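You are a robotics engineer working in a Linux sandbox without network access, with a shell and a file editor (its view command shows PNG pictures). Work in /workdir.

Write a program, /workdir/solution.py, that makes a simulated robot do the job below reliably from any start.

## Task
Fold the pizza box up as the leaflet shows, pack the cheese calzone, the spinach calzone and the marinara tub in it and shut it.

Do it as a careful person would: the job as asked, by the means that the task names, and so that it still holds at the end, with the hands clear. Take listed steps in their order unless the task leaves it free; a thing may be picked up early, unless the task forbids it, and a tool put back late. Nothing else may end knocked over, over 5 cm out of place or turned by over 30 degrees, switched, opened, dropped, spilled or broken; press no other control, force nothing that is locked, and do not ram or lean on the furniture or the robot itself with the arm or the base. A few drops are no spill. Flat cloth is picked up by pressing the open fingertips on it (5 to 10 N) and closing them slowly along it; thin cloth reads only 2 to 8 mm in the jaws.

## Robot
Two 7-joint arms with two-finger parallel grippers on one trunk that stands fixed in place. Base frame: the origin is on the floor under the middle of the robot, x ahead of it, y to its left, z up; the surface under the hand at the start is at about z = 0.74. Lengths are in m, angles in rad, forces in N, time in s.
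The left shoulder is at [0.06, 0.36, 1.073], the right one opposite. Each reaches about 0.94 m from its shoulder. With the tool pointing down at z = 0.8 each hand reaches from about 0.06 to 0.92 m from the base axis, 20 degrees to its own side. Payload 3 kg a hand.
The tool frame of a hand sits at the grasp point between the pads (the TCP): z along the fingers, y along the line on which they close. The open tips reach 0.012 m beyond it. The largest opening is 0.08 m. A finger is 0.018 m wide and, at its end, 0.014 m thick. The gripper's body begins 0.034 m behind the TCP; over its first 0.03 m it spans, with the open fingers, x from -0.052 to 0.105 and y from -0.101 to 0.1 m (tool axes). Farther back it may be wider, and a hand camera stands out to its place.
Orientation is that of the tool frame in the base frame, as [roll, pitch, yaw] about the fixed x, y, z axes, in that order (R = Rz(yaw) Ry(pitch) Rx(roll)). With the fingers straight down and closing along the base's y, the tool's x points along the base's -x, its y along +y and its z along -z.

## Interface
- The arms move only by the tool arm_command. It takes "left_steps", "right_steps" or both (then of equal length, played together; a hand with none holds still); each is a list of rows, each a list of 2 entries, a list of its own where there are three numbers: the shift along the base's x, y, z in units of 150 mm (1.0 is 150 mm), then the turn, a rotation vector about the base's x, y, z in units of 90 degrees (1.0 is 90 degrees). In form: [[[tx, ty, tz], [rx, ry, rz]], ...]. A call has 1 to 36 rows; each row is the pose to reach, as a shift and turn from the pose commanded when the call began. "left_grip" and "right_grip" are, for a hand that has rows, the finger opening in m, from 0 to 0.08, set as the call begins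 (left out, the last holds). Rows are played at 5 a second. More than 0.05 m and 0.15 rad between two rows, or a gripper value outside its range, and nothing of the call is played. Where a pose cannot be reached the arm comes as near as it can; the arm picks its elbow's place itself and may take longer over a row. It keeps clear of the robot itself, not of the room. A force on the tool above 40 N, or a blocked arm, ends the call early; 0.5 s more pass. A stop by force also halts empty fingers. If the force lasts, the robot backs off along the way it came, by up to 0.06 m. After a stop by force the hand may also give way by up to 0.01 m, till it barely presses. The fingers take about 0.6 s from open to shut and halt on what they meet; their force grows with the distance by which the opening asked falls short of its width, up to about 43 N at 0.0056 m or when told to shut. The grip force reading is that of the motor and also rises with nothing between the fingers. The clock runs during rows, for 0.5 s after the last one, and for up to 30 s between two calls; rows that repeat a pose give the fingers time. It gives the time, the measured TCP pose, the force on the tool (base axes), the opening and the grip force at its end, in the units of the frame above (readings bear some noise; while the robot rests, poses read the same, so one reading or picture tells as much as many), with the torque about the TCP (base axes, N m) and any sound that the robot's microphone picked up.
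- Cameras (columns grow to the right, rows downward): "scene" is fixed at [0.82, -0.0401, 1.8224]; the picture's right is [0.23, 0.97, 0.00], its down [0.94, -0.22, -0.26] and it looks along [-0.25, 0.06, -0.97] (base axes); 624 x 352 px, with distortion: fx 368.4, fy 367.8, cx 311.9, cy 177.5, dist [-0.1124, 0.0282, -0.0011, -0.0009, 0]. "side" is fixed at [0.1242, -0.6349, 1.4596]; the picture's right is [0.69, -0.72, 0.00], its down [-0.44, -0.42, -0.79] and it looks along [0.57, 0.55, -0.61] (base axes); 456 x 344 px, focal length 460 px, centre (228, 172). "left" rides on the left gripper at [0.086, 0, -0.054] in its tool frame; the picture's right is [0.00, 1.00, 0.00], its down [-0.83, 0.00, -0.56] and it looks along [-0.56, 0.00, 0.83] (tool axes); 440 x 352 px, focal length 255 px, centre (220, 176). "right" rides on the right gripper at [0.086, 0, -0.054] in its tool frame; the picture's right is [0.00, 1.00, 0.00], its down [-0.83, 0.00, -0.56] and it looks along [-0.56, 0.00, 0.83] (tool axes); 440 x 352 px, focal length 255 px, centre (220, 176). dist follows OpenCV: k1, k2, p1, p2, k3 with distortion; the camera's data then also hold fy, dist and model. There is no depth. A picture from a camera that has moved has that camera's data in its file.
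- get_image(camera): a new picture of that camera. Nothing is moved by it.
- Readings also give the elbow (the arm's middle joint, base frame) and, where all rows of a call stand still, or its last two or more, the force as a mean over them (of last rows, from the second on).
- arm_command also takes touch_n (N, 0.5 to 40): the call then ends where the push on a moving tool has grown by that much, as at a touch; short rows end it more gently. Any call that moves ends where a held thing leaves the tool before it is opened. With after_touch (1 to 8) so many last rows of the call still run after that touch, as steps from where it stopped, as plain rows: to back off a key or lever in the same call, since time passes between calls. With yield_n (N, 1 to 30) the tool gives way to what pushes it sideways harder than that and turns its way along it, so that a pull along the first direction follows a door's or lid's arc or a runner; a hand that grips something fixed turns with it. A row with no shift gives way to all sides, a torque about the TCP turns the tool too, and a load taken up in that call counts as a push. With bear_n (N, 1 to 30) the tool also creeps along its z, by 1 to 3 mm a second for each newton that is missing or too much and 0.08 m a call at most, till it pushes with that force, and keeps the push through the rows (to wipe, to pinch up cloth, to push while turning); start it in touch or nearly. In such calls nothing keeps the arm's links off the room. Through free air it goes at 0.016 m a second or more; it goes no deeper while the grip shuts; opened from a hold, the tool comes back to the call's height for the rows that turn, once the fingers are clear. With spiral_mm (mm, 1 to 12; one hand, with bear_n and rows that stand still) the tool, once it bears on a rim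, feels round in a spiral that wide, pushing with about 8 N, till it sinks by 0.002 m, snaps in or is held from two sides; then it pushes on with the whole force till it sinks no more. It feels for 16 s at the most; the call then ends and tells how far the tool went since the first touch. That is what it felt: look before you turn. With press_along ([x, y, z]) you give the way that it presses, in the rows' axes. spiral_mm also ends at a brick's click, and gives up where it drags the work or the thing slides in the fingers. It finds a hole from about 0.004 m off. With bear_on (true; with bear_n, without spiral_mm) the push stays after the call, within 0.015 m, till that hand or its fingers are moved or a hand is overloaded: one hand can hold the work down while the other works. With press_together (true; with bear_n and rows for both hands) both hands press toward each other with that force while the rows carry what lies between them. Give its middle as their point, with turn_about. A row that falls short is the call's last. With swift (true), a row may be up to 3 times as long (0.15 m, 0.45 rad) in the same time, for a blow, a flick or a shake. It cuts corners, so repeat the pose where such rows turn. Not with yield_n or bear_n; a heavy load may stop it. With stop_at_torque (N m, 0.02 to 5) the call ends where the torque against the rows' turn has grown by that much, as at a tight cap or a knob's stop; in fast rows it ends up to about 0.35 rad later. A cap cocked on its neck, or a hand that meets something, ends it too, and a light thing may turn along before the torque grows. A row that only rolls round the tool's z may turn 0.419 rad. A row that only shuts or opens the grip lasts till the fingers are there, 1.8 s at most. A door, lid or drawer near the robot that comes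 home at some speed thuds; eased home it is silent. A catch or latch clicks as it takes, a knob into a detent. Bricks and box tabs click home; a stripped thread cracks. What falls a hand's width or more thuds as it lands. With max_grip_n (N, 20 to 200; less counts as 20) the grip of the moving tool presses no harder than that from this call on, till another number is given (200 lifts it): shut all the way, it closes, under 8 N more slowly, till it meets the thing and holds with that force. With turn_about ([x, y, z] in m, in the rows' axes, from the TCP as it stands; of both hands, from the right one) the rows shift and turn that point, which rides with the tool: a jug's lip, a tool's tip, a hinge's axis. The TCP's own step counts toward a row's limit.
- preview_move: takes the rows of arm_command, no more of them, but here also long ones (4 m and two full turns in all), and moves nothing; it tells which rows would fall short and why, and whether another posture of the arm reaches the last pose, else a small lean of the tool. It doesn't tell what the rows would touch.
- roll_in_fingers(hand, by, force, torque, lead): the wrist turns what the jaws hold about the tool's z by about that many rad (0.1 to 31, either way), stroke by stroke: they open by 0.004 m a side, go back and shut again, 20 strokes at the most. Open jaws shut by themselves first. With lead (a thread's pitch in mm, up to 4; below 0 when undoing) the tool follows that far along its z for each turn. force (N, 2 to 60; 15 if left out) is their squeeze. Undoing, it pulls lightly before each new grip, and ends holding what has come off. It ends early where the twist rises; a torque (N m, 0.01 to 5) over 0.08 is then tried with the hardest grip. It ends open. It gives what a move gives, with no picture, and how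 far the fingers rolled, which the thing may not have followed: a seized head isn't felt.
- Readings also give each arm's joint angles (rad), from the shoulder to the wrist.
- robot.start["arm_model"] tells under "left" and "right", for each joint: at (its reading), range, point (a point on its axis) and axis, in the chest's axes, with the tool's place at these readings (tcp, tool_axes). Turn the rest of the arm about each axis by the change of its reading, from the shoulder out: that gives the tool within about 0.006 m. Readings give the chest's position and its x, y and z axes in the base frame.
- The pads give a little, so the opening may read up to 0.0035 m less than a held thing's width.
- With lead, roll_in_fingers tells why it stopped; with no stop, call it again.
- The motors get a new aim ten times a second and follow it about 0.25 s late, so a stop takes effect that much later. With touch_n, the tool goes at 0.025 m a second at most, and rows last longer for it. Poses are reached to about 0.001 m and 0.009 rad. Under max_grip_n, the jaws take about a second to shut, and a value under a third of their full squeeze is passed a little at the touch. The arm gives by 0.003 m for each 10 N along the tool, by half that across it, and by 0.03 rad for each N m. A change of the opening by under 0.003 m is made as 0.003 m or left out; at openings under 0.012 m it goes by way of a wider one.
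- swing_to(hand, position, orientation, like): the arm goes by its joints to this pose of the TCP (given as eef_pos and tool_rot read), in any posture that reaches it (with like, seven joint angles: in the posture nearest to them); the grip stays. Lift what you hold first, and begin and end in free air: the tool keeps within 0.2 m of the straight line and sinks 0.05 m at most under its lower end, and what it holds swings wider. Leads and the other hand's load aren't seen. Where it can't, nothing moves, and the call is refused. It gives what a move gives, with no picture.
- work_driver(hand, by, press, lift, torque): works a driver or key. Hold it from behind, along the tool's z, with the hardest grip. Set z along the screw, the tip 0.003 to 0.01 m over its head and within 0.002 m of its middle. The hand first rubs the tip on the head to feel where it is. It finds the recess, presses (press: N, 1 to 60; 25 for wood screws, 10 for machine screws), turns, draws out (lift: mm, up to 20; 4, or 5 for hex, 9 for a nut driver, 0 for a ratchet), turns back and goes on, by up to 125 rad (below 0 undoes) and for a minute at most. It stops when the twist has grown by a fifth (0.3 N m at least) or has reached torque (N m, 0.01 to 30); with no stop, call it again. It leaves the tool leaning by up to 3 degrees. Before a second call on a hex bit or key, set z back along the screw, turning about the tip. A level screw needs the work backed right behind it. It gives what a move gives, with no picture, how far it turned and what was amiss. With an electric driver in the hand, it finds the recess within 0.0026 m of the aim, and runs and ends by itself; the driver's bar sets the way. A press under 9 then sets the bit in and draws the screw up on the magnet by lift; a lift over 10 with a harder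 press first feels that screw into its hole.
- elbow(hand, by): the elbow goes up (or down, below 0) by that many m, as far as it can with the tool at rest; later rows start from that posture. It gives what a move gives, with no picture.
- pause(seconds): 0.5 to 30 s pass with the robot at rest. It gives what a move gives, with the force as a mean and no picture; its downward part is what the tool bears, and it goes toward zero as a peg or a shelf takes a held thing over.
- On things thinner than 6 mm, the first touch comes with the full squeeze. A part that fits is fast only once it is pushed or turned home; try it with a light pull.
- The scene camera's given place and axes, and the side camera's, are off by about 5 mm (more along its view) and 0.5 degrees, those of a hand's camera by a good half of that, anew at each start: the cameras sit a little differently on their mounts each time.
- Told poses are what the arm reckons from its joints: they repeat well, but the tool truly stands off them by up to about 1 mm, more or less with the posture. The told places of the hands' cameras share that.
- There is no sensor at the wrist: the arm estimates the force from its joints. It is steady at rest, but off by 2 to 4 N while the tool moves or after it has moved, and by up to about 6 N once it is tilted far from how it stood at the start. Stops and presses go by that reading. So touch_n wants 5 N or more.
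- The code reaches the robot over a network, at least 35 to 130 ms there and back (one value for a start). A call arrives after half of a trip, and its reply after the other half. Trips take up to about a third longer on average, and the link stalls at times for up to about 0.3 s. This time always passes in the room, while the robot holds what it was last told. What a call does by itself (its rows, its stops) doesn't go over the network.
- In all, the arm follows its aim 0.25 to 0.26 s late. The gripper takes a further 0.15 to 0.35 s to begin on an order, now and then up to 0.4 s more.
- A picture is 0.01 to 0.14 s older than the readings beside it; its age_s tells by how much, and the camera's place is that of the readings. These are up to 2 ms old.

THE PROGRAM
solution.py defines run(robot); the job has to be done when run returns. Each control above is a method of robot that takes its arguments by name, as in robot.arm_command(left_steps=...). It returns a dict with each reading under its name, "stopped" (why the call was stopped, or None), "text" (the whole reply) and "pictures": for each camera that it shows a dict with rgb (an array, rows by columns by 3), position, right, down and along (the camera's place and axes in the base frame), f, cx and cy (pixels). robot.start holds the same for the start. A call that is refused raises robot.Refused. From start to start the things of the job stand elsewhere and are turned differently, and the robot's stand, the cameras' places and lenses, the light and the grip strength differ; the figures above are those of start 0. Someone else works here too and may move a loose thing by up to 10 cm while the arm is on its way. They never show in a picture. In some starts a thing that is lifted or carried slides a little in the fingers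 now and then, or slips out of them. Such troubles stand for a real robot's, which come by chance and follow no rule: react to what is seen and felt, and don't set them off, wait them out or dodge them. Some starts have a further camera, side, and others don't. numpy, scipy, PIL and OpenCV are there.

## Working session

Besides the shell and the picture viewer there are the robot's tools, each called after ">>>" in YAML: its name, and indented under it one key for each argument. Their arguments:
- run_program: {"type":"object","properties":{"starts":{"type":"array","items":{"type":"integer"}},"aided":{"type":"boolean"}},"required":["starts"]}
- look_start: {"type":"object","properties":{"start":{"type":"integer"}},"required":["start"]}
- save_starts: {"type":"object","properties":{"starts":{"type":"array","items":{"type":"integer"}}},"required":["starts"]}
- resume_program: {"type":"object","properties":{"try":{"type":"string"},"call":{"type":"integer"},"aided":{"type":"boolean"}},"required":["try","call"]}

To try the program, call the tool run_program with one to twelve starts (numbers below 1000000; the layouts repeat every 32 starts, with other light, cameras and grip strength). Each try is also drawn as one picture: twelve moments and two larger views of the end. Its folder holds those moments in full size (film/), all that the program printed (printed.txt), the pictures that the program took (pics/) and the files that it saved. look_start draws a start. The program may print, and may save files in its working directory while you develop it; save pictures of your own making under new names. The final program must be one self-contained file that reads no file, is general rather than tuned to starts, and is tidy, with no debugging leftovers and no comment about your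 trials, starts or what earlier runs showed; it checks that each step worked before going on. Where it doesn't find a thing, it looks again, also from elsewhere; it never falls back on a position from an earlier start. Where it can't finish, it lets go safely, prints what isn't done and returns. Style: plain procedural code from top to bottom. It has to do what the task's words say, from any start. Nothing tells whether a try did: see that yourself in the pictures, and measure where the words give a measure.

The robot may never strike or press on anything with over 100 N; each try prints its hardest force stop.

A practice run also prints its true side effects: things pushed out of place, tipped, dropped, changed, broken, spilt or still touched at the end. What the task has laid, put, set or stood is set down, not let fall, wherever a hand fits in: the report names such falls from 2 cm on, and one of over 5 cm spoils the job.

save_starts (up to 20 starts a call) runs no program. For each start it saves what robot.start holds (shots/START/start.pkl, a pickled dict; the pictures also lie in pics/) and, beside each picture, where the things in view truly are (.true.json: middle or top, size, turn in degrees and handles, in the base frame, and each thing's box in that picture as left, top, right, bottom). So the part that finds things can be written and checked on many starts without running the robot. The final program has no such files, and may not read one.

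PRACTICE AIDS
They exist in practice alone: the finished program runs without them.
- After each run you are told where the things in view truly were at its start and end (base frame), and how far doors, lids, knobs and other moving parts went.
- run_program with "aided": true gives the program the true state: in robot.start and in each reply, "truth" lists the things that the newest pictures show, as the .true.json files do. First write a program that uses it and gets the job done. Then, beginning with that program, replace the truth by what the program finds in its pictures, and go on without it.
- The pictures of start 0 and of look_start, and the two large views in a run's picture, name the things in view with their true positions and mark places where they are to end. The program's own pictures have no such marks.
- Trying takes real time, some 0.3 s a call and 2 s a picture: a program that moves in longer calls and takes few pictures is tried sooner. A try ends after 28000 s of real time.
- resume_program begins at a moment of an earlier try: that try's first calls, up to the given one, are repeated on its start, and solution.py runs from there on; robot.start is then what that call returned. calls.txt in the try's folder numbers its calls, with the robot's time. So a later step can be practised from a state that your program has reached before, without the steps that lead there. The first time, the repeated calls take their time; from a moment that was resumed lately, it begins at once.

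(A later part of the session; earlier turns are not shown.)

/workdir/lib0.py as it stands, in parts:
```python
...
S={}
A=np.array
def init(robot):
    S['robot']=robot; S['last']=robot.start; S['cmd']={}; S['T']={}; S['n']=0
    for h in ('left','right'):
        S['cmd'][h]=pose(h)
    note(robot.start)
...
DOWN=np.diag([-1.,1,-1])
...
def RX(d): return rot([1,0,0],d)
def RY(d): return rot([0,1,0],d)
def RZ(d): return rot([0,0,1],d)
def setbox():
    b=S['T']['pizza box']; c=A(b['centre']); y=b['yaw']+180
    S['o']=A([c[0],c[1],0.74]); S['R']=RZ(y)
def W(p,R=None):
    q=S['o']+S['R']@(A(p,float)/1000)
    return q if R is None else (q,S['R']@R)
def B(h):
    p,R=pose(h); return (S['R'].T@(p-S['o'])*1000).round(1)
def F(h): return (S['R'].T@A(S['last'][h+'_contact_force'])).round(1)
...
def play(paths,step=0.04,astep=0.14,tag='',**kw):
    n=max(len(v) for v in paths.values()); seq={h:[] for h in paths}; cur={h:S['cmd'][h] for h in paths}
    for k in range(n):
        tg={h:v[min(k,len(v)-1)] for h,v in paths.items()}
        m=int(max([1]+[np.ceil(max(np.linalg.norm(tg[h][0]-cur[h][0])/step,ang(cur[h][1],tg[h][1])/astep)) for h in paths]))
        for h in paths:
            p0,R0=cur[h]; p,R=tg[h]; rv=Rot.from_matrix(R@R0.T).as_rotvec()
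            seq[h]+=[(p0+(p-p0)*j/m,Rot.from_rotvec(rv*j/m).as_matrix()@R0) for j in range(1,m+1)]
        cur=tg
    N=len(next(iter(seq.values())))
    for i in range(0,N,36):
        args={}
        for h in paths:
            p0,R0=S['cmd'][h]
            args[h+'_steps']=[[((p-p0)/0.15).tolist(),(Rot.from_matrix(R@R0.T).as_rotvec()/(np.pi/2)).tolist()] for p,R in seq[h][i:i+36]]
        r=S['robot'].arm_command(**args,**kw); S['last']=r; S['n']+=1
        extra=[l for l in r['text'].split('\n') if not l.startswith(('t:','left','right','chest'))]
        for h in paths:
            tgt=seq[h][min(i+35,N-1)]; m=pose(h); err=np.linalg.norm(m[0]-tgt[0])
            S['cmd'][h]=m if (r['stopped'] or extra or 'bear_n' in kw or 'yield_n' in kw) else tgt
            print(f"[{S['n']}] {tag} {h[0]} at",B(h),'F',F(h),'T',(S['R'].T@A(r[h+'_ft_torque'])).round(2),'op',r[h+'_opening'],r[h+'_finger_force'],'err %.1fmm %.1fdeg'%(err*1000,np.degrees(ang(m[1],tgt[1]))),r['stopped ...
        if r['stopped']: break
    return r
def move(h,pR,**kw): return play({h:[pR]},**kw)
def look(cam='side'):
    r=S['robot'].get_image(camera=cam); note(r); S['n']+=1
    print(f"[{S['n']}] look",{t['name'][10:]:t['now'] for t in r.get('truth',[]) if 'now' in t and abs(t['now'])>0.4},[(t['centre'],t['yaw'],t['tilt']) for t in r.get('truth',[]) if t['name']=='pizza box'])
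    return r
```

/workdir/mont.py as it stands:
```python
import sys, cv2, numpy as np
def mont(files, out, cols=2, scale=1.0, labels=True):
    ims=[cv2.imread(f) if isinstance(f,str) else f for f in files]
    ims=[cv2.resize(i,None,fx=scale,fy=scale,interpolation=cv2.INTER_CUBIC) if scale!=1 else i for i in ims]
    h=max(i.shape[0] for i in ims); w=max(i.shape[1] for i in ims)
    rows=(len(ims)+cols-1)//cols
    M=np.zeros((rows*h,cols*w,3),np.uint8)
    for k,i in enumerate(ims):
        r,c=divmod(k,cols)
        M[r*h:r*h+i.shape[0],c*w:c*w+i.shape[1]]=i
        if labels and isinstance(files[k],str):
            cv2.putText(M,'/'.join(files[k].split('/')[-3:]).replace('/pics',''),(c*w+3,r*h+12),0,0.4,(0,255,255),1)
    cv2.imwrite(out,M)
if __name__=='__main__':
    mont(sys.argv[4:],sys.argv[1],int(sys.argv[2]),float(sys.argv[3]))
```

>>> run_program:
  starts: [0]
  aided: true

```text
start 0: the program ran to its end; ended at 25 s after 28 calls; force stops 0; side effects: pizza box is still touched; picture: runs/005_start0/film.png
truly, at the start (base frame, m): pizza box middle [0.648, -0.045, 0.741], turned -171.0 degrees; cheese calzone middle [0.571, 0.257, 0.753], turned 79.0 degrees; pizza box inside top [0.649, -0.047, 0.743], turned -171.0 degrees; spinach calzone middle [0.804, 0.272, 0.753], turned 83.0 degrees; marinara tub middle [0.675, 0.302, 0.754], turned -108.0 degrees; pizza box back wall middle [0.667, -0.167, 0.741], turned to -0.0 degrees (shut 90.0, open 0.0); pizza box right back ear middle [0.55, -0.184, 0.741], turned to 0.0 degrees (shut 90.0, open 0.0); pizza box lid middle [0.685, -0.283, 0.741], turned to 0.0 degrees (shut 90.0, open 0.0); pizza box right lid wing middle [0.579, -0.303, 0.741], turned to 0.0 degrees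 (shut 90.0, open 0.0); pizza box right side middle [0.532, -0.063, 0.741], turned to 0.0 degrees (shut 90.0, open 0.0); pizza box inner wall middle [0.621, 0.136, 0.741], turned to -0.0 degrees (shut 90.0, open 0.0); pizza box left back ear middle [0.784, -0.148, 0.741], turned to 0.0 degrees (shut 90.0, open 0.0); pizza box left lid wing middle [0.792, -0.27, 0.741], turned to 0.0 degrees (shut 90.0, open 0.0); pizza box wall top middle [0.625, 0.107, 0.741], turned to -0.0 degrees (shut 90.0, open 0.0); pizza box left side middle [0.765, -0.027, 0.741], turned to 0.0 degrees (shut 90.0, open 0.0); pizza box lid flap middle [0.702, -0.395, 0.741], turned to 0.0 degrees (shut 90.0, open 0.0)
truly, at the end (base frame, m): pizza box middle [0.65, -0.046, 0.741], turned -171.0 degrees; cheese calzone middle [0.571, 0.257, 0.753], turned 79.0 degrees; pizza box inside top [0.65, -0.048, 0.743], turned -171.0 degrees; spinach calzone middle [0.804, 0.272, 0.753], turned 83.0 degrees; marinara tub middle [0.675, 0.302, 0.754], turned -108.0 degrees; pizza box front wall middle [0.631, 0.076, 0.741], turned to 0.0 degrees (shut 90.0, open 0.0); pizza box wall top middle [0.626, 0.105, 0.742], turned to -0.0 degrees (shut 90.0, open 0.0); pizza box inner wall middle [0.622, 0.134, 0.742], turned to -0.0 degrees (shut 90.0, open 0.0); pizza box right side middle [0.533, -0.064, 0.742], turned to 0.5 degrees (shut 90.0, open 0.0); pizza box right back ear middle [0.552, -0.185, 0.742], turned to 0.0 degrees (shut 90.0, open 0.0); pizza box left front ear middle [0.748, 0.093, 0.742], turned to 0.0 degrees (shut 90.0, open 0.0); pizza box left side middle [0.767, -0.028, 0.741], turned to 0.0 degrees (shut 90.0, open 0.0); pizza box right front ear middle [0.514, 0.057, 0.742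], turned to 0.0 degrees (shut 90.0, open 0.0); pizza box back wall middle [0.669, -0.168, 0.741], turned to 0.0 degrees (shut 90.0, open 0.0); pizza box right lid wing middle [0.581, -0.305, 0.742], turned to 0.0 degrees (shut 90.0, open 0.0); pizza box left back ear middle [0.785, -0.149, 0.742], turned to 0.0 degrees (shut 90.0, open 0.0)
truly, parts that move: pizza box back wall turns from 90 (shut) to 0 (open) degrees: -0 at the start, -0 to -0 on the way, 0 at the end; pizza box right back ear turns from 90 (shut) to 0 (open) degrees: 0 at the start, 0 to 0 on the way, 0 at the end; pizza box lid turns from 90 (shut) to 0 (open) degrees: 0 at the start, 0 to 0 on the way, 0 at the end; pizza box right lid wing turns from 90 (shut) to 0 (open) degrees: 0 at the start, 0 to 0 on the way, 0 at the end; pizza box right side turns from 90 (shut) to 0 (open) degrees: 0 at the start, 0 to 0.6 on the way, 0.5 at the end; pizza box inner wall turns from 90 (shut) to 0 (open) degrees: -0 at the start, -0 to -0 on the way, -0 at the end; pizza box left back ear turns from 90 (shut) to 0 (open) degrees: 0 at the start, 0 to 0 on the way, 0 at the end; pizza box left lid wing turns from 90 (shut) to 0 (open) degrees: 0 at the start, 0 to 0 on the way, 0 at the end
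 ] F [0.8 0.9 0. ] T [ 0.02  0.11 -0.11] op 0.0 32.8 err 1.0mm 0.2deg  
[10]  r at [-165.9  -61.    11.8] F [ 0.3 -0.4  0.9] T [0.15 0.09 0.02] op 0.0 33.5 err 6.9mm 0.1deg stopped in row 1 (right hand): the force on the tool changed by as much as was asked; the commanded pose now lies on the row's line, as far along as the tool got ["stopped in row 1 (right hand): the force on the tool changed by as much as was asked; the commanded pose now lies on the row's line, as far along as the tool got"]
[11]  r at [-164.1  -59.2   13.2] F [ 0.7 -0.1 -0.4] T [ 0.09  0.17 -0.06] op 0.0 33.2 err 1.3mm 0.2deg  
[12]  r at [-156.7  -59.1   13.8] F [-0.9 -0.8  0.7] T [ 0.06 -0.15 -0.13] op 0.0 33.3 err 6.8mm 0.2deg stopped in row 7 (right hand): the force on the tool changed by as much as was asked; the commanded pose now lies on the row's line, as far along as the tool got ["stopped in row 7 (right hand): the force on the tool changed by as much as was asked; the commanded pose now lies on the row's line, as far along as the tool got"]
[13] look {} [([0.65, -0.046, 0.741], -171.0, 0)]
[14] 3 r at [-155.7  -60.3   16.4] F [-0.6 -0.8  1.1] T [ 0.15 -0.15 -0.11] op 0.0 33.1 err 0.5mm 0.1deg  
[15] 6 r at [-155.5  -60.4   18.4] F [-0.5 -2.1  0.5] T [ 0.36 -0.17 -0.11] op 0.0 32.9 err 0.6mm 0.1deg  
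[16] look {'right side': 0.6} [([0.65, -0.046, 0.741], -171.0, 0)]
[17] 10 r at [-155.1  -60.8   22.3] F [-1.5 -1.2 -0.2] T [ 0.26 -0.25 -0.14] op 0.0 32.8 err 0.8mm 0.2deg  
[18] 15 r at [-154.2  -60.4   26.6] F [-0.5 -1.3 -0.1] T [ 0.32 -0.12 -0.06] op 0.0 33.2 err 0.5mm 0.1deg  
[19] 20 r at [-152.9  -60.    30.4] F [-0.5 -0.7 -0.3] T [ 0.21 -0.09 -0.08] op 0.0 34.0 err 0.7mm 0.1deg  
[20] look {'right side': 0.5} [([0.65, -0.046, 0.741], -171.0, 0)]
[21] 30 r at [-148.9  -60.    39.2] F [-1.5 -0.9  0.1] T [ 0.17 -0.19 -0.18] op 0.0 33.5 err 0.2mm 0.2deg  
[22] 40 r at [-143.8  -60.4   46.5] F [-1.7 -1.1  0.1] T [ 0.2  -0.26 -0.14] op 0.0 33.2 err 0.5mm 0.2deg  
[23] look {'right side': 0.5} [([0.65, -0.046, 0.741], -171.0, 0)]
[24] 50 r at [-137.1  -60.3   53. ] F [-0.9  0.  -0.6] T [ 0.14 -0.2  -0.09] op 0.0 33.2 err 0.4mm 0.1deg  
[25] 60 r at [-129.6  -60.5   58.2] F [-0.3 -0.2 -0.9] T [ 0.07 -0.06 -0.02] op 0.0 33.1 err 0.7mm 0.2deg  
[26] look {'right side': 0.5} [([0.65, -0.046, 0.741], -171.0, 0)]
[27]  r at [-189.8  -60.7   59.8] F [-0.5  0.6  0.7] T [-0.11 -0.1  -0.08] op 0.0 33.1 err 0.7mm 0.1deg  
[28] look {'right side': 0.5} [([0.65, -0.046, 0.741], -171.0, 0)]
```

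```bash
cd /workdir && head -14 runs/005_start0/printed.txt | cut -c1-330; ls runs/005_start0/pics/*.png; python3 mont.py pics/a.png 3 1.3 $(ls runs/005_start0/pics/*.png | grep -v 000_ | head -3)
```

```text
[1]  l at [  9.7  74.8 150. ] F [0.5 1.  0.4] T [ 0.03  0.04 -0.07] op 0.0 33.1 err 0.3mm 0.3deg  
[1]  r at [-150.8  -60.2  150. ] F [-0.7 -0.6  0.7] T [ 0.25 -0.09 -0.08] op 0.0297 0.0 err 0.8mm 0.2deg  
[2]  l at [10.3 74.7 25.5] F [-0.2  0.3  1.6] T [0.15 0.21 0.08] op 0.0 33.2 err 0.7mm 0.0deg  
[2]  r at [-134.8  -59.8   21.3] F [-1.5 -1.1 -0.2] T [ 0.04 -0.2  -0.1 ] op 0.0297 0.0 err 0.7mm 0.0deg  
[3]  l at [11.  74.3 16.9] F [1.1 1.2 1.9] T [-0.14  0.29 -0.28] op 0.0 32.9 err 12.0mm 0.1deg stopped in row 1 (left hand): the force on the tool changed by as much as was asked; the commanded pose now lies on the row's line, as far along as the tool got ["stopped in row 1 (left hand): the force on the tool changed by as much a
[4]  l at [11.  74.1 16.4] F [-1.6  4.5  9.4] T [ 0.01  0.17 -0.19] op 0.0 32.9 err 0.5mm 0.1deg  
[5]  r at [-135.3  -60.1   21.9] F [-1.7 -0.3  0.1] T [ 0.03 -0.26 -0.05] op 0.0297 0.0 err 0.3mm 0.1deg  
[6] look {} [([0.649, -0.046, 0.741], -171.0, 0)]
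[7] look {} [([0.649, -0.046, 0.741], -171.0, 0)]
[8]  r at [-135.5  -59.9   22.1] F [-1.7 -0.3  0.1] T [ 0.05 -0.26 -0.04] op 0.0 33.2 err 0.6mm 0.2deg  
[9]  r at [-166.   -60.2   22. ] F [0.8 0.9 0. ] T [ 0.02  0.11 -0.11] op 0.0 32.8 err 1.0mm 0.2deg  
[10]  r at [-165.9  -61.    11.8] F [ 0.3 -0.4  0.9] T [0.15 0.09 0.02] op 0.0 33.5 err 6.9mm 0.1deg stopped in row 1 (right hand): the force on the tool changed by as much as was asked; the commanded pose now lies on the row's line, as far along as the tool got ["stopped in row 1 (right hand): the force on the tool changed by a
[11]  r at [-164.1  -59.2   13.2] F [ 0.7 -0.1 -0.4] T [ 0.09  0.17 -0.06] op 0.0 33.2 err 1.3mm 0.2deg  
[12]  r at [-156.7  -59.1   13.8] F [-0.9 -0.8  0.7] T [ 0.06 -0.15 -0.13] op 0.0 33.3 err 6.8mm 0.2deg stopped in row 7 (right hand): the force on the tool changed by as much as was asked; the commanded pose now lies on the row's line, as far along as the tool got ["stopped in row 7 (right hand): the force on the tool changed b
runs/005_start0/pics/000_left.png
runs/005_start0/pics/000_right.png
runs/005_start0/pics/000_scene.png
runs/005_start0/pics/000_side.png
runs/005_start0/pics/007_side.png
runs/005_start0/pics/008_right.png
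runs/005_start0/pics/015_right.png
runs/005_start0/pics/018_side.png
runs/005_start0/pics/023_side.png
runs/005_start0/pics/026_side.png
runs/005_start0/pics/030_side.png
runs/005_start0/pics/032_side.png
```

View /workdir/pics/a.png

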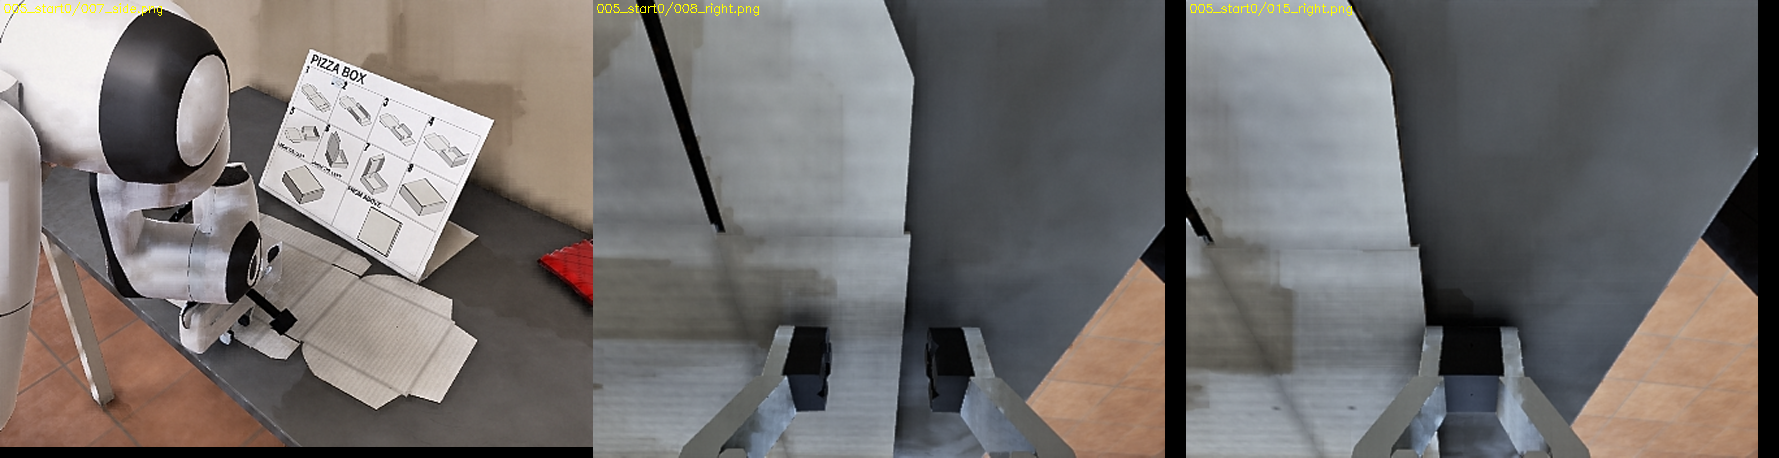

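```bash
cd /workdir && python3 - <<'E'
s=open('lib0.py').read()
s=s.replace("""r['stopped'] or '',extra or '')""","""(r['stopped'] or '')[:70],[e[:150] for e in extra if e!=r['stopped']] or '')""")
s=s.replace("            print(f\"[{S['n']}] {tag}","            log(f\"[{S['n']}] {tag}").replace("    print(f\"[{S['n']}] look","    log(f\"[{S['n']}] look")
s=s.replace("def init(robot):","def log(*a):\n    print(*a,file=open('log.txt','a'))\ndef init(robot):")
open('lib0.py','w').write(s)
E
cat lib0.py > solution.py; cat >> solution.py <<'E'
def run(robot):
    init(robot); setbox()
    RL=RY(15)@RZ(0)@DOWN; RR=RY(-4)@DOWN
    RL=RX(-3)@RZ(-70)@DOWN
    RL=RZ(-70)@DOWN
    play({'left':[W([40,75,150],RL)],'right':[W([-160,-20,150],RR)]},left_grip=0.08,right_grip=0.04)
    play({'left':[W([40,75,25],RL)],'right':[W([-160,-20,22],RR)]})
    move('left',W([40,75,5],RL),touch_n=6)
    move('left',S['cmd']['left'],bear_n=20,bear_on=True)
    move('right',W([-160,-20,5],RR),touch_n=5)
    z=B('right')[2]
    move('right',W([-160,-20,z+0.3],RR))
    move('right',W([-145,-20,z+0.3],RR),touch_n=5,step=0.002)
    x=B('right')[0]
    move('right',W([x+2.5,-20,z+0.3],RR))
    look('right')
    for a in (3,6,10,15,20,30,40,50,60):
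        t=np.radians(a)
        move('right',W([x+2.5+52*(1-np.cos(t)),-20,z+0.3+52*np.sin(t)],RR),step=0.004,tag=str(a))
        if a in (6,20,40,60): look('right')
    move('right',W([-190,-20,60],RR)); look('right'); look('side')
E
```

```text
(no output)
```

>>> run_program:
  starts: [0]
  aided: true

```text
start 0: the program ran to its end; ended at 21 s after 25 calls; force stops 0; side effects: pizza box is still touched; pizza box front is still touched; picture: runs/006_start0/film.png
truly, at the start (base frame, m): pizza box middle [0.648, -0.045, 0.741], turned -171.0 degrees; cheese calzone middle [0.571, 0.257, 0.753], turned 79.0 degrees; pizza box inside top [0.649, -0.047, 0.743], turned -171.0 degrees; spinach calzone middle [0.804, 0.272, 0.753], turned 83.0 degrees; marinara tub middle [0.675, 0.302, 0.754], turned -108.0 degrees; pizza box back wall middle [0.667, -0.167, 0.741], turned to -0.0 degrees (shut 90.0, open 0.0); pizza box right back ear middle [0.55, -0.184, 0.741], turned to 0.0 degrees (shut 90.0, open 0.0); pizza box lid middle [0.685, -0.283, 0.741], turned to 0.0 degrees (shut 90.0, open 0.0); pizza box right lid wing middle [0.579, -0.303, 0.741], turned to 0.0 degrees (shut 90.0, open 0.0); pizza box right side middle [0.532, -0.063, 0.741], turned to 0.0 degrees (shut 90.0, open 0.0); pizza box inner wall middle [0.621, 0.136, 0.741], turned to -0.0 degrees (shut 90.0, open 0.0); pizza box left back ear middle [0.784, -0.148, 0.741], turned to 0.0 degrees (shut 90.0, open 0.0); pizza box left lid wing middle [0.792, -0.27, 0.741], turned to 0.0 degrees (shut 90.0, open 0.0); pizza box wall top middle [0.625, 0.107, 0.741], turned to -0.0 degrees (shut 90.0, open 0.0); pizza box left side middle [0.765, -0.027, 0.741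], turned to 0.0 degrees (shut 90.0, open 0.0); pizza box lid flap middle [0.702, -0.395, 0.741], turned to 0.0 degrees (shut 90.0, open 0.0)
truly, at the end (base frame, m): pizza box middle [0.651, -0.046, 0.741], turned -171.0 degrees; cheese calzone middle [0.571, 0.257, 0.753], turned 79.0 degrees; pizza box inside top [0.651, -0.048, 0.743], turned -171.0 degrees; spinach calzone middle [0.804, 0.272, 0.753], turned 83.0 degrees; marinara tub middle [0.675, 0.302, 0.754], turned -108.0 degrees; pizza box front wall middle [0.632, 0.076, 0.741], turned to 0.0 degrees (shut 90.0, open 0.0); pizza box wall top middle [0.627, 0.105, 0.742], turned to -0.0 degrees (shut 90.0, open 0.0); pizza box left front ear middle [0.749, 0.093, 0.742], turned to 0.0 degrees (shut 90.0, open 0.0); pizza box right side middle [0.534, -0.065, 0.742], turned to 0.3 degrees (shut 90.0, open 0.0); pizza box left side middle [0.768, -0.028, 0.741], turned to 0.0 degrees (shut 90.0, open 0.0); pizza box inner wall middle [0.623, 0.134, 0.742], turned to -0.0 degrees (shut 90.0, open 0.0); pizza box right back ear middle [0.554, -0.186, 0.742], turned to 0.0 degrees (shut 90.0, open 0.0); pizza box right front ear middle [0.516, 0.056, 0.742], turned to 0.0 degrees (shut 90.0, open 0.0); pizza box back wall middle [0.67, -0.168, 0.741], turned to 0.0 degrees (shut 90.0, open 0.0); pizza box left back ear middle [0.787, -0.149, 0.742], turned to 0.0 degrees (shut 90.0, open 0.0); pizza box right lid wing middle [0.583, -0.305, 0.742], turned to 0.0 degrees (shut 90.0, open 0.0)
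truly, parts that move: pizza box back wall turns from 90 (shut) to 0 (open) degrees: -0 at the start, -0 to -0 on the way, 0 at the end; pizza box right back ear turns from 90 (shut) to 0 (open) degrees: 0 at the start, 0 to 0 on the way, 0 at the end; pizza box lid turns from 90 (shut) to 0 (open) degrees: 0 at the start, 0 to 0 on the way, 0 at the end; pizza box right lid wing turns from 90 (shut) to 0 (open) degrees: 0 at the start, 0 to 0 on the way, 0 at the end; pizza box right side turns from 90 (shut) to 0 (open) degrees: 0 at the start, 0 to 0.3 on the way, 0.3 at the end; pizza box inner wall turns from 90 (shut) to 0 (open) degrees: -0 at the start, -0 to -0 on the way, -0 at the end; pizza box left back ear turns from 90 (shut) to 0 (open) degrees: 0 at the start, 0 to 0 on the way, 0 at the end; pizza box left lid wing turns from 90 (shut) to 0 (open) degrees: 0 at the start, 0 to 0 on the way, 0 at the end
```

```bash
cd /workdir && d=$(ls -d runs/* | tail -1); ls $d; cat $d/log.txt
```

```text
calls.txt
film
film.png
log.txt
pics
printed.txt
solution.py
[1]  l at [ 39.7  74.2 150. ] F [0.3 1.  0.2] T [-0.16  0.28 -0.23] op 0.0799 0.0 err 0.9mm 0.4deg  
[1]  r at [-161.1  -20.3  149.9] F [-0.7 -0.9  0.5] T [ 0.21 -0.06  0.03] op 0.0399 0.0 err 1.1mm 0.2deg  
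[2]  l at [40.7 74.3 25.5] F [ 0.3  0.2 -0.1] T [ 0.07  0.01 -0.25] op 0.0799 0.0 err 1.1mm 0.2deg  
[2]  r at [-160.   -20.8   21.4] F [-0.5 -0.5  0.8] T [ 0.21 -0.   -0.04] op 0.0399 0.0 err 1.0mm 0.2deg  
[3]  l at [40.5 74.5 14.3] F [-0.2  0.3  0.3] T [ 0.12  0.19 -0.09] op 0.0799 0.1 err 9.3mm 0.2deg stopped in row 1 (left hand): the force on the tool changed by as much 
[4]  l at [40.8 74.1 14.2] F [-1.5  2.5 11. ] T [-0.02  0.15 -0.04] op 0.0799 0.1 err 0.5mm 0.2deg  
[5]  r at [-161.1  -21.3   12.9] F [-0.9 -1.5  0.2] T [ 0.19 -0.05 -0.02] op 0.0399 0.1 err 8.1mm 0.1deg stopped in row 1 (right hand): the force on the tool changed by as muc 
[6]  r at [-159.5  -19.5   12.7] F [-1.4 -1.4 -0.4] T [ 0.21 -0.17 -0.06] op 0.0399 0.1 err 0.9mm 0.1deg  
[7]  r at [-152.2  -19.5   13.1] F [-0.9  0.  -0.1] T [ 0.01 -0.15 -0.09] op 0.0399 0.1 err 7.2mm 0.1deg stopped in row 6 (right hand): the force on the tool changed by as muc 
[8]  r at [-151.2  -20.    13.2] F [-4.  -0.3  0.6] T [-0.01 -0.09 -0.09] op 0.0399 0.0 err 1.5mm 0.2deg  
[9] look {} [([0.651, -0.046, 0.741], -171.0, 0)]
[10] 3 r at [-149.8  -19.9   15.7] F [-0.3 -0.8 -0.7] T [ 0.18  0.03 -0.02] op 0.0399 0.0 err 0.3mm 0.1deg  
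[11] 6 r at [-149.8  -19.5   18.3] F [-0.4 -0.2 -1.1] T [ 0.08 -0.02 -0.09] op 0.0399 0.0 err 0.7mm 0.1deg  
[12] look {} [([0.651, -0.046, 0.741], -171.0, 0)]
[13] 10 r at [-149.   -20.1   22. ] F [-1.3 -0.5 -0.2] T [ 0.15 -0.13 -0.15] op 0.0399 0.1 err 0.3mm 0.1deg  
[14] 15 r at [-148.5  -20.3   26.5] F [-1.2 -0.   0. ] T [ 0.11 -0.18 -0.13] op 0.0399 0.1 err 0.7mm 0.1deg  
[15] 20 r at [-146.9  -20.1   30.6] F [-0.9 -0.5 -0.9] T [ 0.18 -0.15 -0.09] op 0.0399 0.0 err 0.5mm 0.1deg  
[16] look {} [([0.651, -0.046, 0.741], -171.0, 0)]
[17] 30 r at [-143.   -20.2   38.6] F [-1.4  0.2 -0.9] T [ 0.03 -0.17 -0.09] op 0.0399 0.1 err 0.7mm 0.1deg  
[18] 40 r at [-137.1  -20.1   46.2] F [-0.6 -0.6 -0.2] T [ 0.09 -0.14 -0.14] op 0.0399 0.1 err 0.6mm 0.1deg  
[19] look {} [([0.651, -0.046, 0.741], -171.0, 0)]
[20] 50 r at [-131.7  -20.2   53.2] F [-0.5  0.1 -1. ] T [ 0.17 -0.1  -0.1 ] op 0.0399 0.1 err 0.6mm 0.1deg  
[21] 60 r at [-123.8  -20.3   58.1] F [-0.2  0.4  0. ] T [ 0.06 -0.13 -0.13] op 0.0399 0.2 err 0.3mm 0.1deg  
[22] look {} [([0.651, -0.046, 0.741], -171.0, 0)]
[23]  r at [-190.4  -20.1   59.7] F [-0.1 -1.   0.5] T [ 0.25 -0.06 -0.01] op 0.0399 0.1 err 0.5mm 0.2deg  
[24] look {} [([0.651, -0.046, 0.741], -171.0, 0)]
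[25] look {} [([0.651, -0.046, 0.741], -171.0, 0)]
```

```bash
cd /workdir && cat lib0.py > solution.py; cat >> solution.py <<'E'
def run(robot):
    init(robot); setbox()
    RR=RY(-2)@DOWN
    RL=RZ(-70)@DOWN
    play({'left':[W([40,60,150],RL)],'right':[W([-160,-20,150],RR)]},left_grip=0.08,right_grip=0.04)
    play({'left':[W([40,60,25],RL)],'right':[W([-160,-20,22],RR)]})
    move('left',W([40,60,5],RL),touch_n=6)
    z=B('left')[2]
    play({'left':[W([40,60,z-7.5],RL)]*4},step=0.002)
    move('right',W([-160,-20,5],RR),touch_n=5)
    z=B('right')[2]
    play({'right':[W([-160,-20,z-0.3],RR)]*3})
    for x in range(-154,-143):
        play({'right':[W([x,-20,z-0.3],RR)]*3},tag=str(x))
    look('right')
    for a in (2,4,6,10,15,20,30,40,50,60):
        t=np.radians(a)
        move('right',W([x+52*(1-np.cos(t)),-20,z+52*np.sin(t)],RR),step=0.004,tag=str(a))
        if a in (6,20,40,60): look('right')
    move('right',W([-190,-20,60],RR)); look('right'); look('side')
E
```

```text
(no output)
```

>>> run_program:
  starts: [0]
  aided: true

```text
start 0: the program ran to its end; ended at 35 s after 35 calls; force stops 0; side effects: pizza box is still touched; picture: runs/007_start0/film.png
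truly, at the start (base frame, m): pizza box middle [0.648, -0.045, 0.741], turned -171.0 degrees; cheese calzone middle [0.571, 0.257, 0.753], turned 79.0 degrees; pizza box inside top [0.649, -0.047, 0.743], turned -171.0 degrees; spinach calzone middle [0.804, 0.272, 0.753], turned 83.0 degrees; marinara tub middle [0.675, 0.302, 0.754], turned -108.0 degrees; pizza box back wall middle [0.667, -0.167, 0.741], turned to -0.0 degrees (shut 90.0, open 0.0); pizza box right back ear middle [0.55, -0.184, 0.741], turned to 0.0 degrees (shut 90.0, open 0.0); pizza box lid middle [0.685, -0.283, 0.741], turned to 0.0 degrees (shut 90.0, open 0.0); pizza box right lid wing middle [0.579, -0.303, 0.741], turned to 0.0 degrees (shut 90.0, open 0.0); pizza box right side middle [0.532, -0.063, 0.741], turned to 0.0 degrees (shut 90.0, open 0.0); pizza box inner wall middle [0.621, 0.136, 0.741], turned to -0.0 degrees (shut 90.0, open 0.0); pizza box left back ear middle [0.784, -0.148, 0.741], turned to 0.0 degrees (shut 90.0, open 0.0); pizza box left lid wing middle [0.792, -0.27, 0.741], turned to 0.0 degrees (shut 90.0, open 0.0); pizza box wall top middle [0.625, 0.107, 0.741], turned to -0.0 degrees (shut 90.0, open 0.0); pizza box left side middle [0.765, -0.027, 0.741], turned to 0.0 degrees (shut 90.0, open 0.0); pizza box lid flap middle [0.702, -0.395, 0.741], turned to 0.0 degrees (shut 90.0, open 0.0)
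truly, at the end (base frame, m): pizza box middle [0.659, -0.043, 0.741], turned -173.0 degrees; cheese calzone middle [0.571, 0.257, 0.753], turned 79.0 degrees; pizza box inside top [0.659, -0.045, 0.743], turned -173.0 degrees; spinach calzone middle [0.804, 0.272, 0.753], turned 83.0 degrees; marinara tub middle [0.675, 0.302, 0.754], turned -108.0 degrees; pizza box front wall middle [0.643, 0.079, 0.742], turned to 0.0 degrees (shut 90.0, open 0.0); pizza box wall top middle [0.639, 0.108, 0.742], turned to -0.0 degrees (shut 90.0, open 0.0); pizza box right side middle [0.542, -0.059, 0.742], turned to 1.0 degrees (shut 90.0, open 0.0); pizza box left side middle [0.776, -0.028, 0.742], turned to 0.0 degrees (shut 90.0, open 0.0); pizza box left front ear middle [0.76, 0.093, 0.742], turned to 0.0 degrees (shut 90.0, open 0.0); pizza box inner wall middle [0.636, 0.138, 0.742], turned to -0.0 degrees (shut 90.0, open 0.0); pizza box right back ear middle [0.558, -0.18, 0.742], turned to 0.0 degrees (shut 90.0, open 0.0); pizza box right front ear middle [0.526, 0.063, 0.742], turned to 0.0 degrees (shut 90.0, open 0.0); pizza box back wall middle [0.675, -0.166, 0.741], turned to 0.0 degrees (shut 90.0, open 0.0); pizza box left back ear middle [0.792, -0.15, 0.742], turned to 0.0 degrees (shut 90.0, open 0.0); pizza box right lid wing middle [0.584, -0.3, 0.742], turned to 0.0 degrees (shut 90.0, open 0.0)
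truly, parts that move: pizza box back wall turns from 90 (shut) to 0 (open) degrees: -0 at the start, -0 to -0 on the way, 0 at the end; pizza box right back ear turns from 90 (shut) to 0 (open) degrees: 0 at the start, 0 to 0 on the way, 0 at the end; pizza box lid turns from 90 (shut) to 0 (open) degrees: 0 at the start, 0 to 0 on the way, 0 at the end; pizza box right lid wing turns from 90 (shut) to 0 (open) degrees: 0 at the start, 0 to 0 on the way, 0 at the end; pizza box right side turns from 90 (shut) to 0 (open) degrees: 0 at the start, 0 to 1 on the way, 1 at the end; pizza box inner wall turns from 90 (shut) to 0 (open) degrees: -0 at the start, -0 to -0 on the way, -0 at the end; pizza box left back ear turns from 90 (shut) to 0 (open) degrees: 0 at the start, 0 to 0 on the way, 0 at the end; pizza box left lid wing turns from 90 (shut) to 0 (open) degrees: 0 at the start, 0 to 0 on the way, 0 at the end
```

```bash
cd /workdir && d=$(ls -d runs/* | tail -1); cat $d/log.txt | cut -c1-125
```

```text
[1]  l at [ 39.9  60.  149.5] F [0.4 1.1 0.1] T [-0.22  0.28 -0.22] op 0.0799 0.0 err 0.5mm 0.3deg  
[1]  r at [-160.1  -20.6  149.9] F [-1.  -1.   0.7] T [ 0.18 -0.12  0.03] op 0.0399 0.0 err 0.6mm 0.1deg  
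[2]  l at [39.9 59.7 24.5] F [ 0.3  0.2 -0.6] T [ 0.1   0.13 -0.2 ] op 0.0799 0.0 err 0.6mm 0.3deg  
[2]  r at [-160.   -20.5   21.9] F [-0.4 -0.5 -0.1] T [ 0.11 -0.04 -0.02] op 0.0399 0.0 err 0.5mm 0.2deg  
[3]  l at [39.9 59.6 14.3] F [-0.4  2.1  0.4] T [-0.08  0.05 -0.16] op 0.0799 0.1 err 9.3mm 0.2deg stopped in row 1 (left han
[4]  l at [40.5 59.2 14.2] F [-4.8  3.6 12.5] T [-0.04  0.18 -0.25] op 0.0799 0.1 err 7.5mm 0.2deg  
[5]  r at [-160.1  -20.3   12.5] F [-0.7 -0.3  0.2] T [ 0.19 -0.16 -0.08] op 0.0399 0.1 err 7.5mm 0.2deg stopped in row 1 (ri
[6]  r at [-160.   -20.2   12.5] F [-0.8  0.   0.2] T [ 0.17 -0.16 -0.07] op 0.0399 0.0 err 0.4mm 0.2deg  
[7] -154 r at [-154.5  -20.2   12.5] F [-2.5 -0.6  3.5] T [ 0.19 -0.03  0.03] op 0.0399 0.1 err 0.6mm 0.2deg  
[8] -153 r at [-153.3  -19.9   12.6] F [-2.8 -1.   3.7] T [ 0.12 -0.12 -0.05] op 0.0399 0.0 err 0.5mm 0.2deg  
[9] -152 r at [-152.   -20.4   12.5] F [-1.9 -0.9  3.3] T [ 0.1  -0.11 -0.11] op 0.0399 0.1 err 0.5mm 0.2deg  
[10] -151 r at [-151.2  -20.    12.5] F [-1.  -0.6  3.7] T [ 0.2  -0.03 -0.06] op 0.0399 0.3 err 0.4mm 0.2deg  
[11] -150 r at [-150.   -20.4   12.4] F [-1.9 -0.4  4. ] T [ 0.13 -0.11 -0.07] op 0.0399 0.3 err 0.4mm 0.2deg  
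[12] -149 r at [-149.7  -19.2   12.6] F [-1.2 -0.8  3.6] T [ 0.16 -0.03 -0.03] op 0.0399 0.0 err 1.1mm 0.2deg  
[13] -148 r at [-148.4  -19.9   12.5] F [-1.3 -0.9  3.6] T [ 0.17 -0.07 -0.04] op 0.0399 0.0 err 0.5mm 0.2deg  
[14] -147 r at [-147.6  -20.2   12.5] F [-1.5 -0.6  3.8] T [ 0.08 -0.04 -0.05] op 0.0399 0.0 err 0.7mm 0.2deg  
[15] -146 r at [-146.4  -19.6   12.5] F [-1.8 -0.6  3.8] T [ 0.02 -0.13 -0.07] op 0.0399 0.1 err 0.6mm 0.2deg  
[16] -145 r at [-145.6  -20.    12.3] F [-2.2 -0.3  3.7] T [ 0.03 -0.17 -0.07] op 0.0399 0.0 err 0.6mm 0.2deg  
[17] -144 r at [-145.3  -19.5   12.2] F [-3.3 -0.5  3.8] T [ 0.14 -0.07 -0.04] op 0.0399 0.1 err 1.4mm 0.3deg  
[18] look {} [([0.657, -0.044, 0.741], -172.0, 0)]
[19] 2 r at [-143.9  -19.5   13.6] F [-1.6  0.3 -0.8] T [ 0.01 -0.09 -0.15] op 0.0399 0.1 err 0.9mm 0.1deg  
[20] 4 r at [-143.8  -19.4   16.3] F [-0.7 -0.2  0.1] T [ 0.05 -0.09 -0.19] op 0.0399 0.1 err 0.6mm 0.1deg  
[21] 6 r at [-143.9  -19.3   17.5] F [-0.1  0.   0. ] T [ 0.04 -0.04 -0.19] op 0.0399 0.0 err 0.8mm 0.1deg  
[22] look {'right side': 1.0} [([0.659, -0.043, 0.741], -173.0, 0)]
[23] 10 r at [-143.6  -19.7   21.4] F [-0.   0.6 -0.1] T [-0.02 -0.05 -0.14] op 0.0399 0.0 err 0.6mm 0.1deg  
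[24] 15 r at [-142.3  -20.2   25.6] F [-1.5 -0.5 -0.4] T [ 0.15 -0.15 -0.11] op 0.0399 0.0 err 0.4mm 0.1deg  
[25] 20 r at [-140.8  -19.7   29.7] F [-0.8  1.3 -0.2] T [-0.14 -0.08 -0.05] op 0.0399 0.1 err 0.7mm 0.1deg  
[26] look {'right side': 1.0} [([0.659, -0.043, 0.741], -173.0, 0)]
[27] 30 r at [-136.8  -19.8   38.1] F [-0.7 -0.2 -0.3] T [ 0.09 -0.07 -0.12] op 0.0399 0.1 err 0.5mm 0.1deg  
[28] 40 r at [-132.2  -19.8   45.9] F [-1.1 -0.8 -0.8] T [ 0.15 -0.06 -0.16] op 0.0399 0.0 err 0.5mm 0.1deg  
[29] look {'right side': 1.0} [([0.659, -0.043, 0.741], -173.0, 0)]
[30] 50 r at [-125.6  -19.6   52. ] F [-1.  -0.6 -0.4] T [ 0.08 -0.12 -0.19] op 0.0399 0.2 err 0.6mm 0.1deg  
[31] 60 r at [-117.9  -20.    57.2] F [-1.  -0.6  0.2] T [ 0.01 -0.09 -0.05] op 0.0399 0.0 err 0.4mm 0.1deg  
[32] look {'right side': 1.0} [([0.659, -0.043, 0.741], -173.0, 0)]
[33]  r at [-189.8  -20.3   59.1] F [ 0.6 -0.8 -0.4] T [ 0.12  0.03 -0.02] op 0.0399 0.0 err 1.0mm 0.2deg  
[34] look {'right side': 1.0} [([0.659, -0.043, 0.741], -173.0, 0)]
[35] look {'right side': 1.0} [([0.659, -0.043, 0.741], -173.0, 0)]
```

```bash
cd /workdir && python3 - <<'E'
s=open('lib0.py').read()
i=s.index("            log(f\"[{S['n']}] {tag}"); j=s.index("\n",i)
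s=s[:i]+"""        log(f"[{S['n']}] {tag}",*[f"{h[0].upper() if h in paths else h[0]}{fmt(B(h))} F{fmt(F(h))} op{r[h+'_opening']*1000:.1f}" for h in ('left','right') if h in paths or S.get('both')],(r['stopped'] or '')[:60].replace('the force on the tool changed','touch'),[e[:150] for e in extra if e!=r['stopped']] or '')"""+s[j:]
s=s.replace("def init(robot):","def fmt(v): return '('+' '.join('%.1f'%x for x in v)+')'\ndef init(robot):")
open('lib0.py','w').write(s)
E
cat lib0.py > solution.py; cat >> solution.py <<'E'
def run(robot):
    init(robot); setbox(); S['both']=1
    RR=RY(-2)@DOWN
    RL=RZ(-70)@DOWN
    play({'left':[W([30,20,150],RL)],'right':[W([-160,0,150],RR)]},left_grip=0.08,right_grip=0.04)
    play({'left':[W([30,20,25],RL)],'right':[W([-160,0,22],RR)]})
    move('left',W([30,20,5],RL),touch_n=6)
    play({'left':[S['cmd']['left']]*25},bear_n=28,bear_on=True)
    move('right',W([-160,0,5],RR),touch_n=5)
    z=B('right')[2]+0.5
    play({'right':[W([-160,0,z],RR)]*3})
    for x in (-153,-151,-149,-147):
        play({'right':[W([x,0,z],RR)]*3},tag=str(x))
    look('right')
    play({'right':[W([x,0,z],RR)]*10})
    look('right')
    play({'right':[W([x+3+k*0.5+52*(1-np.cos(t)),0,z+52*np.sin(t)],RR) for k,t in enumerate(np.radians([0,3,8,15,22,30]))]})
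    look('right')
    move('right',W([-190,-20,60],RR)); look('right')
E
```

```text
(no output)
```

>>> run_program:
  starts: [0]
  aided: true

```text
start 0: the program ran to its end; ended at 25 s after 17 calls; force stops 0; side effects: pizza box is still touched; picture: runs/008_start0/film.png
truly, at the start (base frame, m): pizza box middle [0.648, -0.045, 0.741], turned -171.0 degrees; cheese calzone middle [0.571, 0.257, 0.753], turned 79.0 degrees; pizza box inside top [0.649, -0.047, 0.743], turned -171.0 degrees; spinach calzone middle [0.804, 0.272, 0.753], turned 83.0 degrees; marinara tub middle [0.675, 0.302, 0.754], turned -108.0 degrees; pizza box back wall middle [0.667, -0.167, 0.741], turned to -0.0 degrees (shut 90.0, open 0.0); pizza box right back ear middle [0.55, -0.184, 0.741], turned to 0.0 degrees (shut 90.0, open 0.0); pizza box lid middle [0.685, -0.283, 0.741], turned to 0.0 degrees (shut 90.0, open 0.0); pizza box right lid wing middle [0.579, -0.303, 0.741], turned to 0.0 degrees (shut 90.0, open 0.0); pizza box right side middle [0.532, -0.063, 0.741], turned to 0.0 degrees (shut 90.0, open 0.0); pizza box inner wall middle [0.621, 0.136, 0.741], turned to -0.0 degrees (shut 90.0, open 0.0); pizza box left back ear middle [0.784, -0.148, 0.741], turned to 0.0 degrees (shut 90.0, open 0.0); pizza box left lid wing middle [0.792, -0.27, 0.741], turned to 0.0 degrees (shut 90.0, open 0.0); pizza box wall top middle [0.625, 0.107, 0.741], turned to -0.0 degrees (shut 90.0, open 0.0); pizza box left side middle [0.765, -0.027, 0.741], turned to 0.0 degrees (shut 90.0, open 0.0); pizza box lid flap middle [0.702, -0.395, 0.741], turned to 0.0 degrees (shut 90.0, open 0.0)
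truly, at the end (base frame, m): pizza box middle [0.65, -0.046, 0.741], turned -171.0 degrees; cheese calzone middle [0.571, 0.257, 0.753], turned 79.0 degrees; pizza box inside top [0.65, -0.048, 0.743], turned -171.0 degrees; spinach calzone middle [0.804, 0.272, 0.753], turned 83.0 degrees; marinara tub middle [0.675, 0.302, 0.754], turned -108.0 degrees; pizza box left side middle [0.767, -0.028, 0.741], turned to 0.0 degrees (shut 90.0, open 0.0); pizza box right side middle [0.533, -0.064, 0.741], turned to 0.0 degrees (shut 90.0, open 0.0); pizza box front wall middle [0.631, 0.076, 0.741], turned to 0.0 degrees (shut 90.0, open 0.0); pizza box left front ear middle [0.748, 0.093, 0.742], turned to 0.0 degrees (shut 90.0, open 0.0); pizza box wall top middle [0.626, 0.106, 0.742], turned to -0.0 degrees (shut 90.0, open 0.0); pizza box right back ear middle [0.552, -0.185, 0.741], turned to 0.0 degrees (shut 90.0, open 0.0); pizza box back wall middle [0.668, -0.168, 0.741], turned to 0.0 degrees (shut 90.0, open 0.0); pizza box inner wall middle [0.622, 0.135, 0.742], turned to -0.0 degrees (shut 90.0, open 0.0); pizza box left back ear middle [0.785, -0.149, 0.742], turned to 0.0 degrees (shut 90.0, open 0.0); pizza box right front ear middle [0.514, 0.057, 0.742], turned to 0.0 degrees (shut 90.0, open 0.0); box leaflet middle [0.924, -0.06, 0.873], turned -93.0 degrees
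truly, parts that move: pizza box back wall turns from 90 (shut) to 0 (open) degrees: -0 at the start, -0 to -0 on the way, 0 at the end; pizza box right back ear turns from 90 (shut) to 0 (open) degrees: 0 at the start, 0 to 0 on the way, 0 at the end; pizza box lid turns from 90 (shut) to 0 (open) degrees: 0 at the start, 0 to 0 on the way, 0 at the end; pizza box right lid wing turns from 90 (shut) to 0 (open) degrees: 0 at the start, 0 to 0 on the way, 0 at the end; pizza box right side turns from 90 (shut) to 0 (open) degrees: 0 at the start, 0 to 0 on the way, 0 at the end; pizza box inner wall turns from 90 (shut) to 0 (open) degrees: -0 at the start, -0 to -0 on the way, -0 at the end; pizza box left back ear turns from 90 (shut) to 0 (open) degrees: 0 at the start, 0 to 0 on the way, 0 at the end; pizza box left lid wing turns from 90 (shut) to 0 (open) degrees: 0 at the start, 0 to 0 on the way, 0 at the end
```

```bash
cd /workdir && d=$(ls -d runs/* | tail -1); cat $d/log.txt | cut -c1-225
```

```text
[1]  L(29.1 19.7 149.5) F(-0.0 0.6 -1.5) op79.9 R(-160.1 -0.6 150.3) F(-0.2 0.2 0.3) op39.9  
[2]  L(30.0 19.3 24.4) F(-0.6 1.7 -0.4) op79.9 R(-160.2 -0.6 21.6) F(-0.5 -0.0 -0.3) op39.9  
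[3]  L(30.9 19.3 14.1) F(-0.2 1.3 1.0) op79.9 r(-160.3 -0.5 21.6) F(-0.2 -0.3 -0.2) op39.9 stopped in row 1 (left hand): touch  
[4]  L(31.1 18.6 13.8) F(-7.3 9.6 29.5) op79.9 r(-160.9 -0.2 22.3) F(-0.2 -0.2 -0.3) op39.9  
[5]  l(31.2 18.5 13.8) F(-7.2 8.8 29.4) op79.9 R(-160.4 -0.3 12.6) F(-0.0 -1.4 0.9) op39.9 stopped in row 1 (right hand): touch 
[6]  l(31.3 18.4 13.8) F(-6.8 9.1 29.1) op79.9 R(-160.0 -0.4 13.0) F(-0.8 -1.2 -0.2) op39.9  
[7] -153 l(31.3 18.4 13.8) F(-6.7 8.9 29.0) op79.9 R(-158.1 0.0 13.4) F(-1.3 -1.3 0.8) op39.9  
[8] -151 l(31.4 18.3 13.8) F(-6.5 8.7 29.1) op79.9 R(-158.1 0.0 13.4) F(-1.3 -1.3 0.8) op39.9  
[9] -149 l(31.4 18.3 13.8) F(-6.3 8.6 29.0) op79.9 R(-158.1 0.0 13.4) F(-1.3 -1.4 0.8) op39.9  
[10] -147 l(31.4 18.3 13.8) F(-6.0 8.5 29.0) op79.9 R(-158.1 0.0 13.4) F(-1.3 -1.4 0.8) op39.9  
[11] look {} [([0.65, -0.046, 0.741], -171.0, 0)]
[12]  l(31.4 18.2 13.8) F(-4.5 5.7 28.0) op79.9 R(-158.1 0.0 13.3) F(-1.4 -1.4 0.9) op39.9  
[13] look {} [([0.65, -0.046, 0.741], -171.0, 0)]
[14]  l(31.4 18.2 13.8) F(-4.5 5.6 28.0) op79.9 R(-158.1 0.0 13.3) F(-1.3 -1.4 0.9) op39.9  
[15] look {} [([0.65, -0.046, 0.741], -171.0, 0)]
[16]  l(31.4 18.2 13.8) F(-4.4 5.5 27.9) op79.9 R(-213.3 -20.0 33.9) F(-0.8 -0.3 -0.4) op39.9  
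[17] look {} [([0.65, -0.046, 0.741], -171.0, 0)]
```

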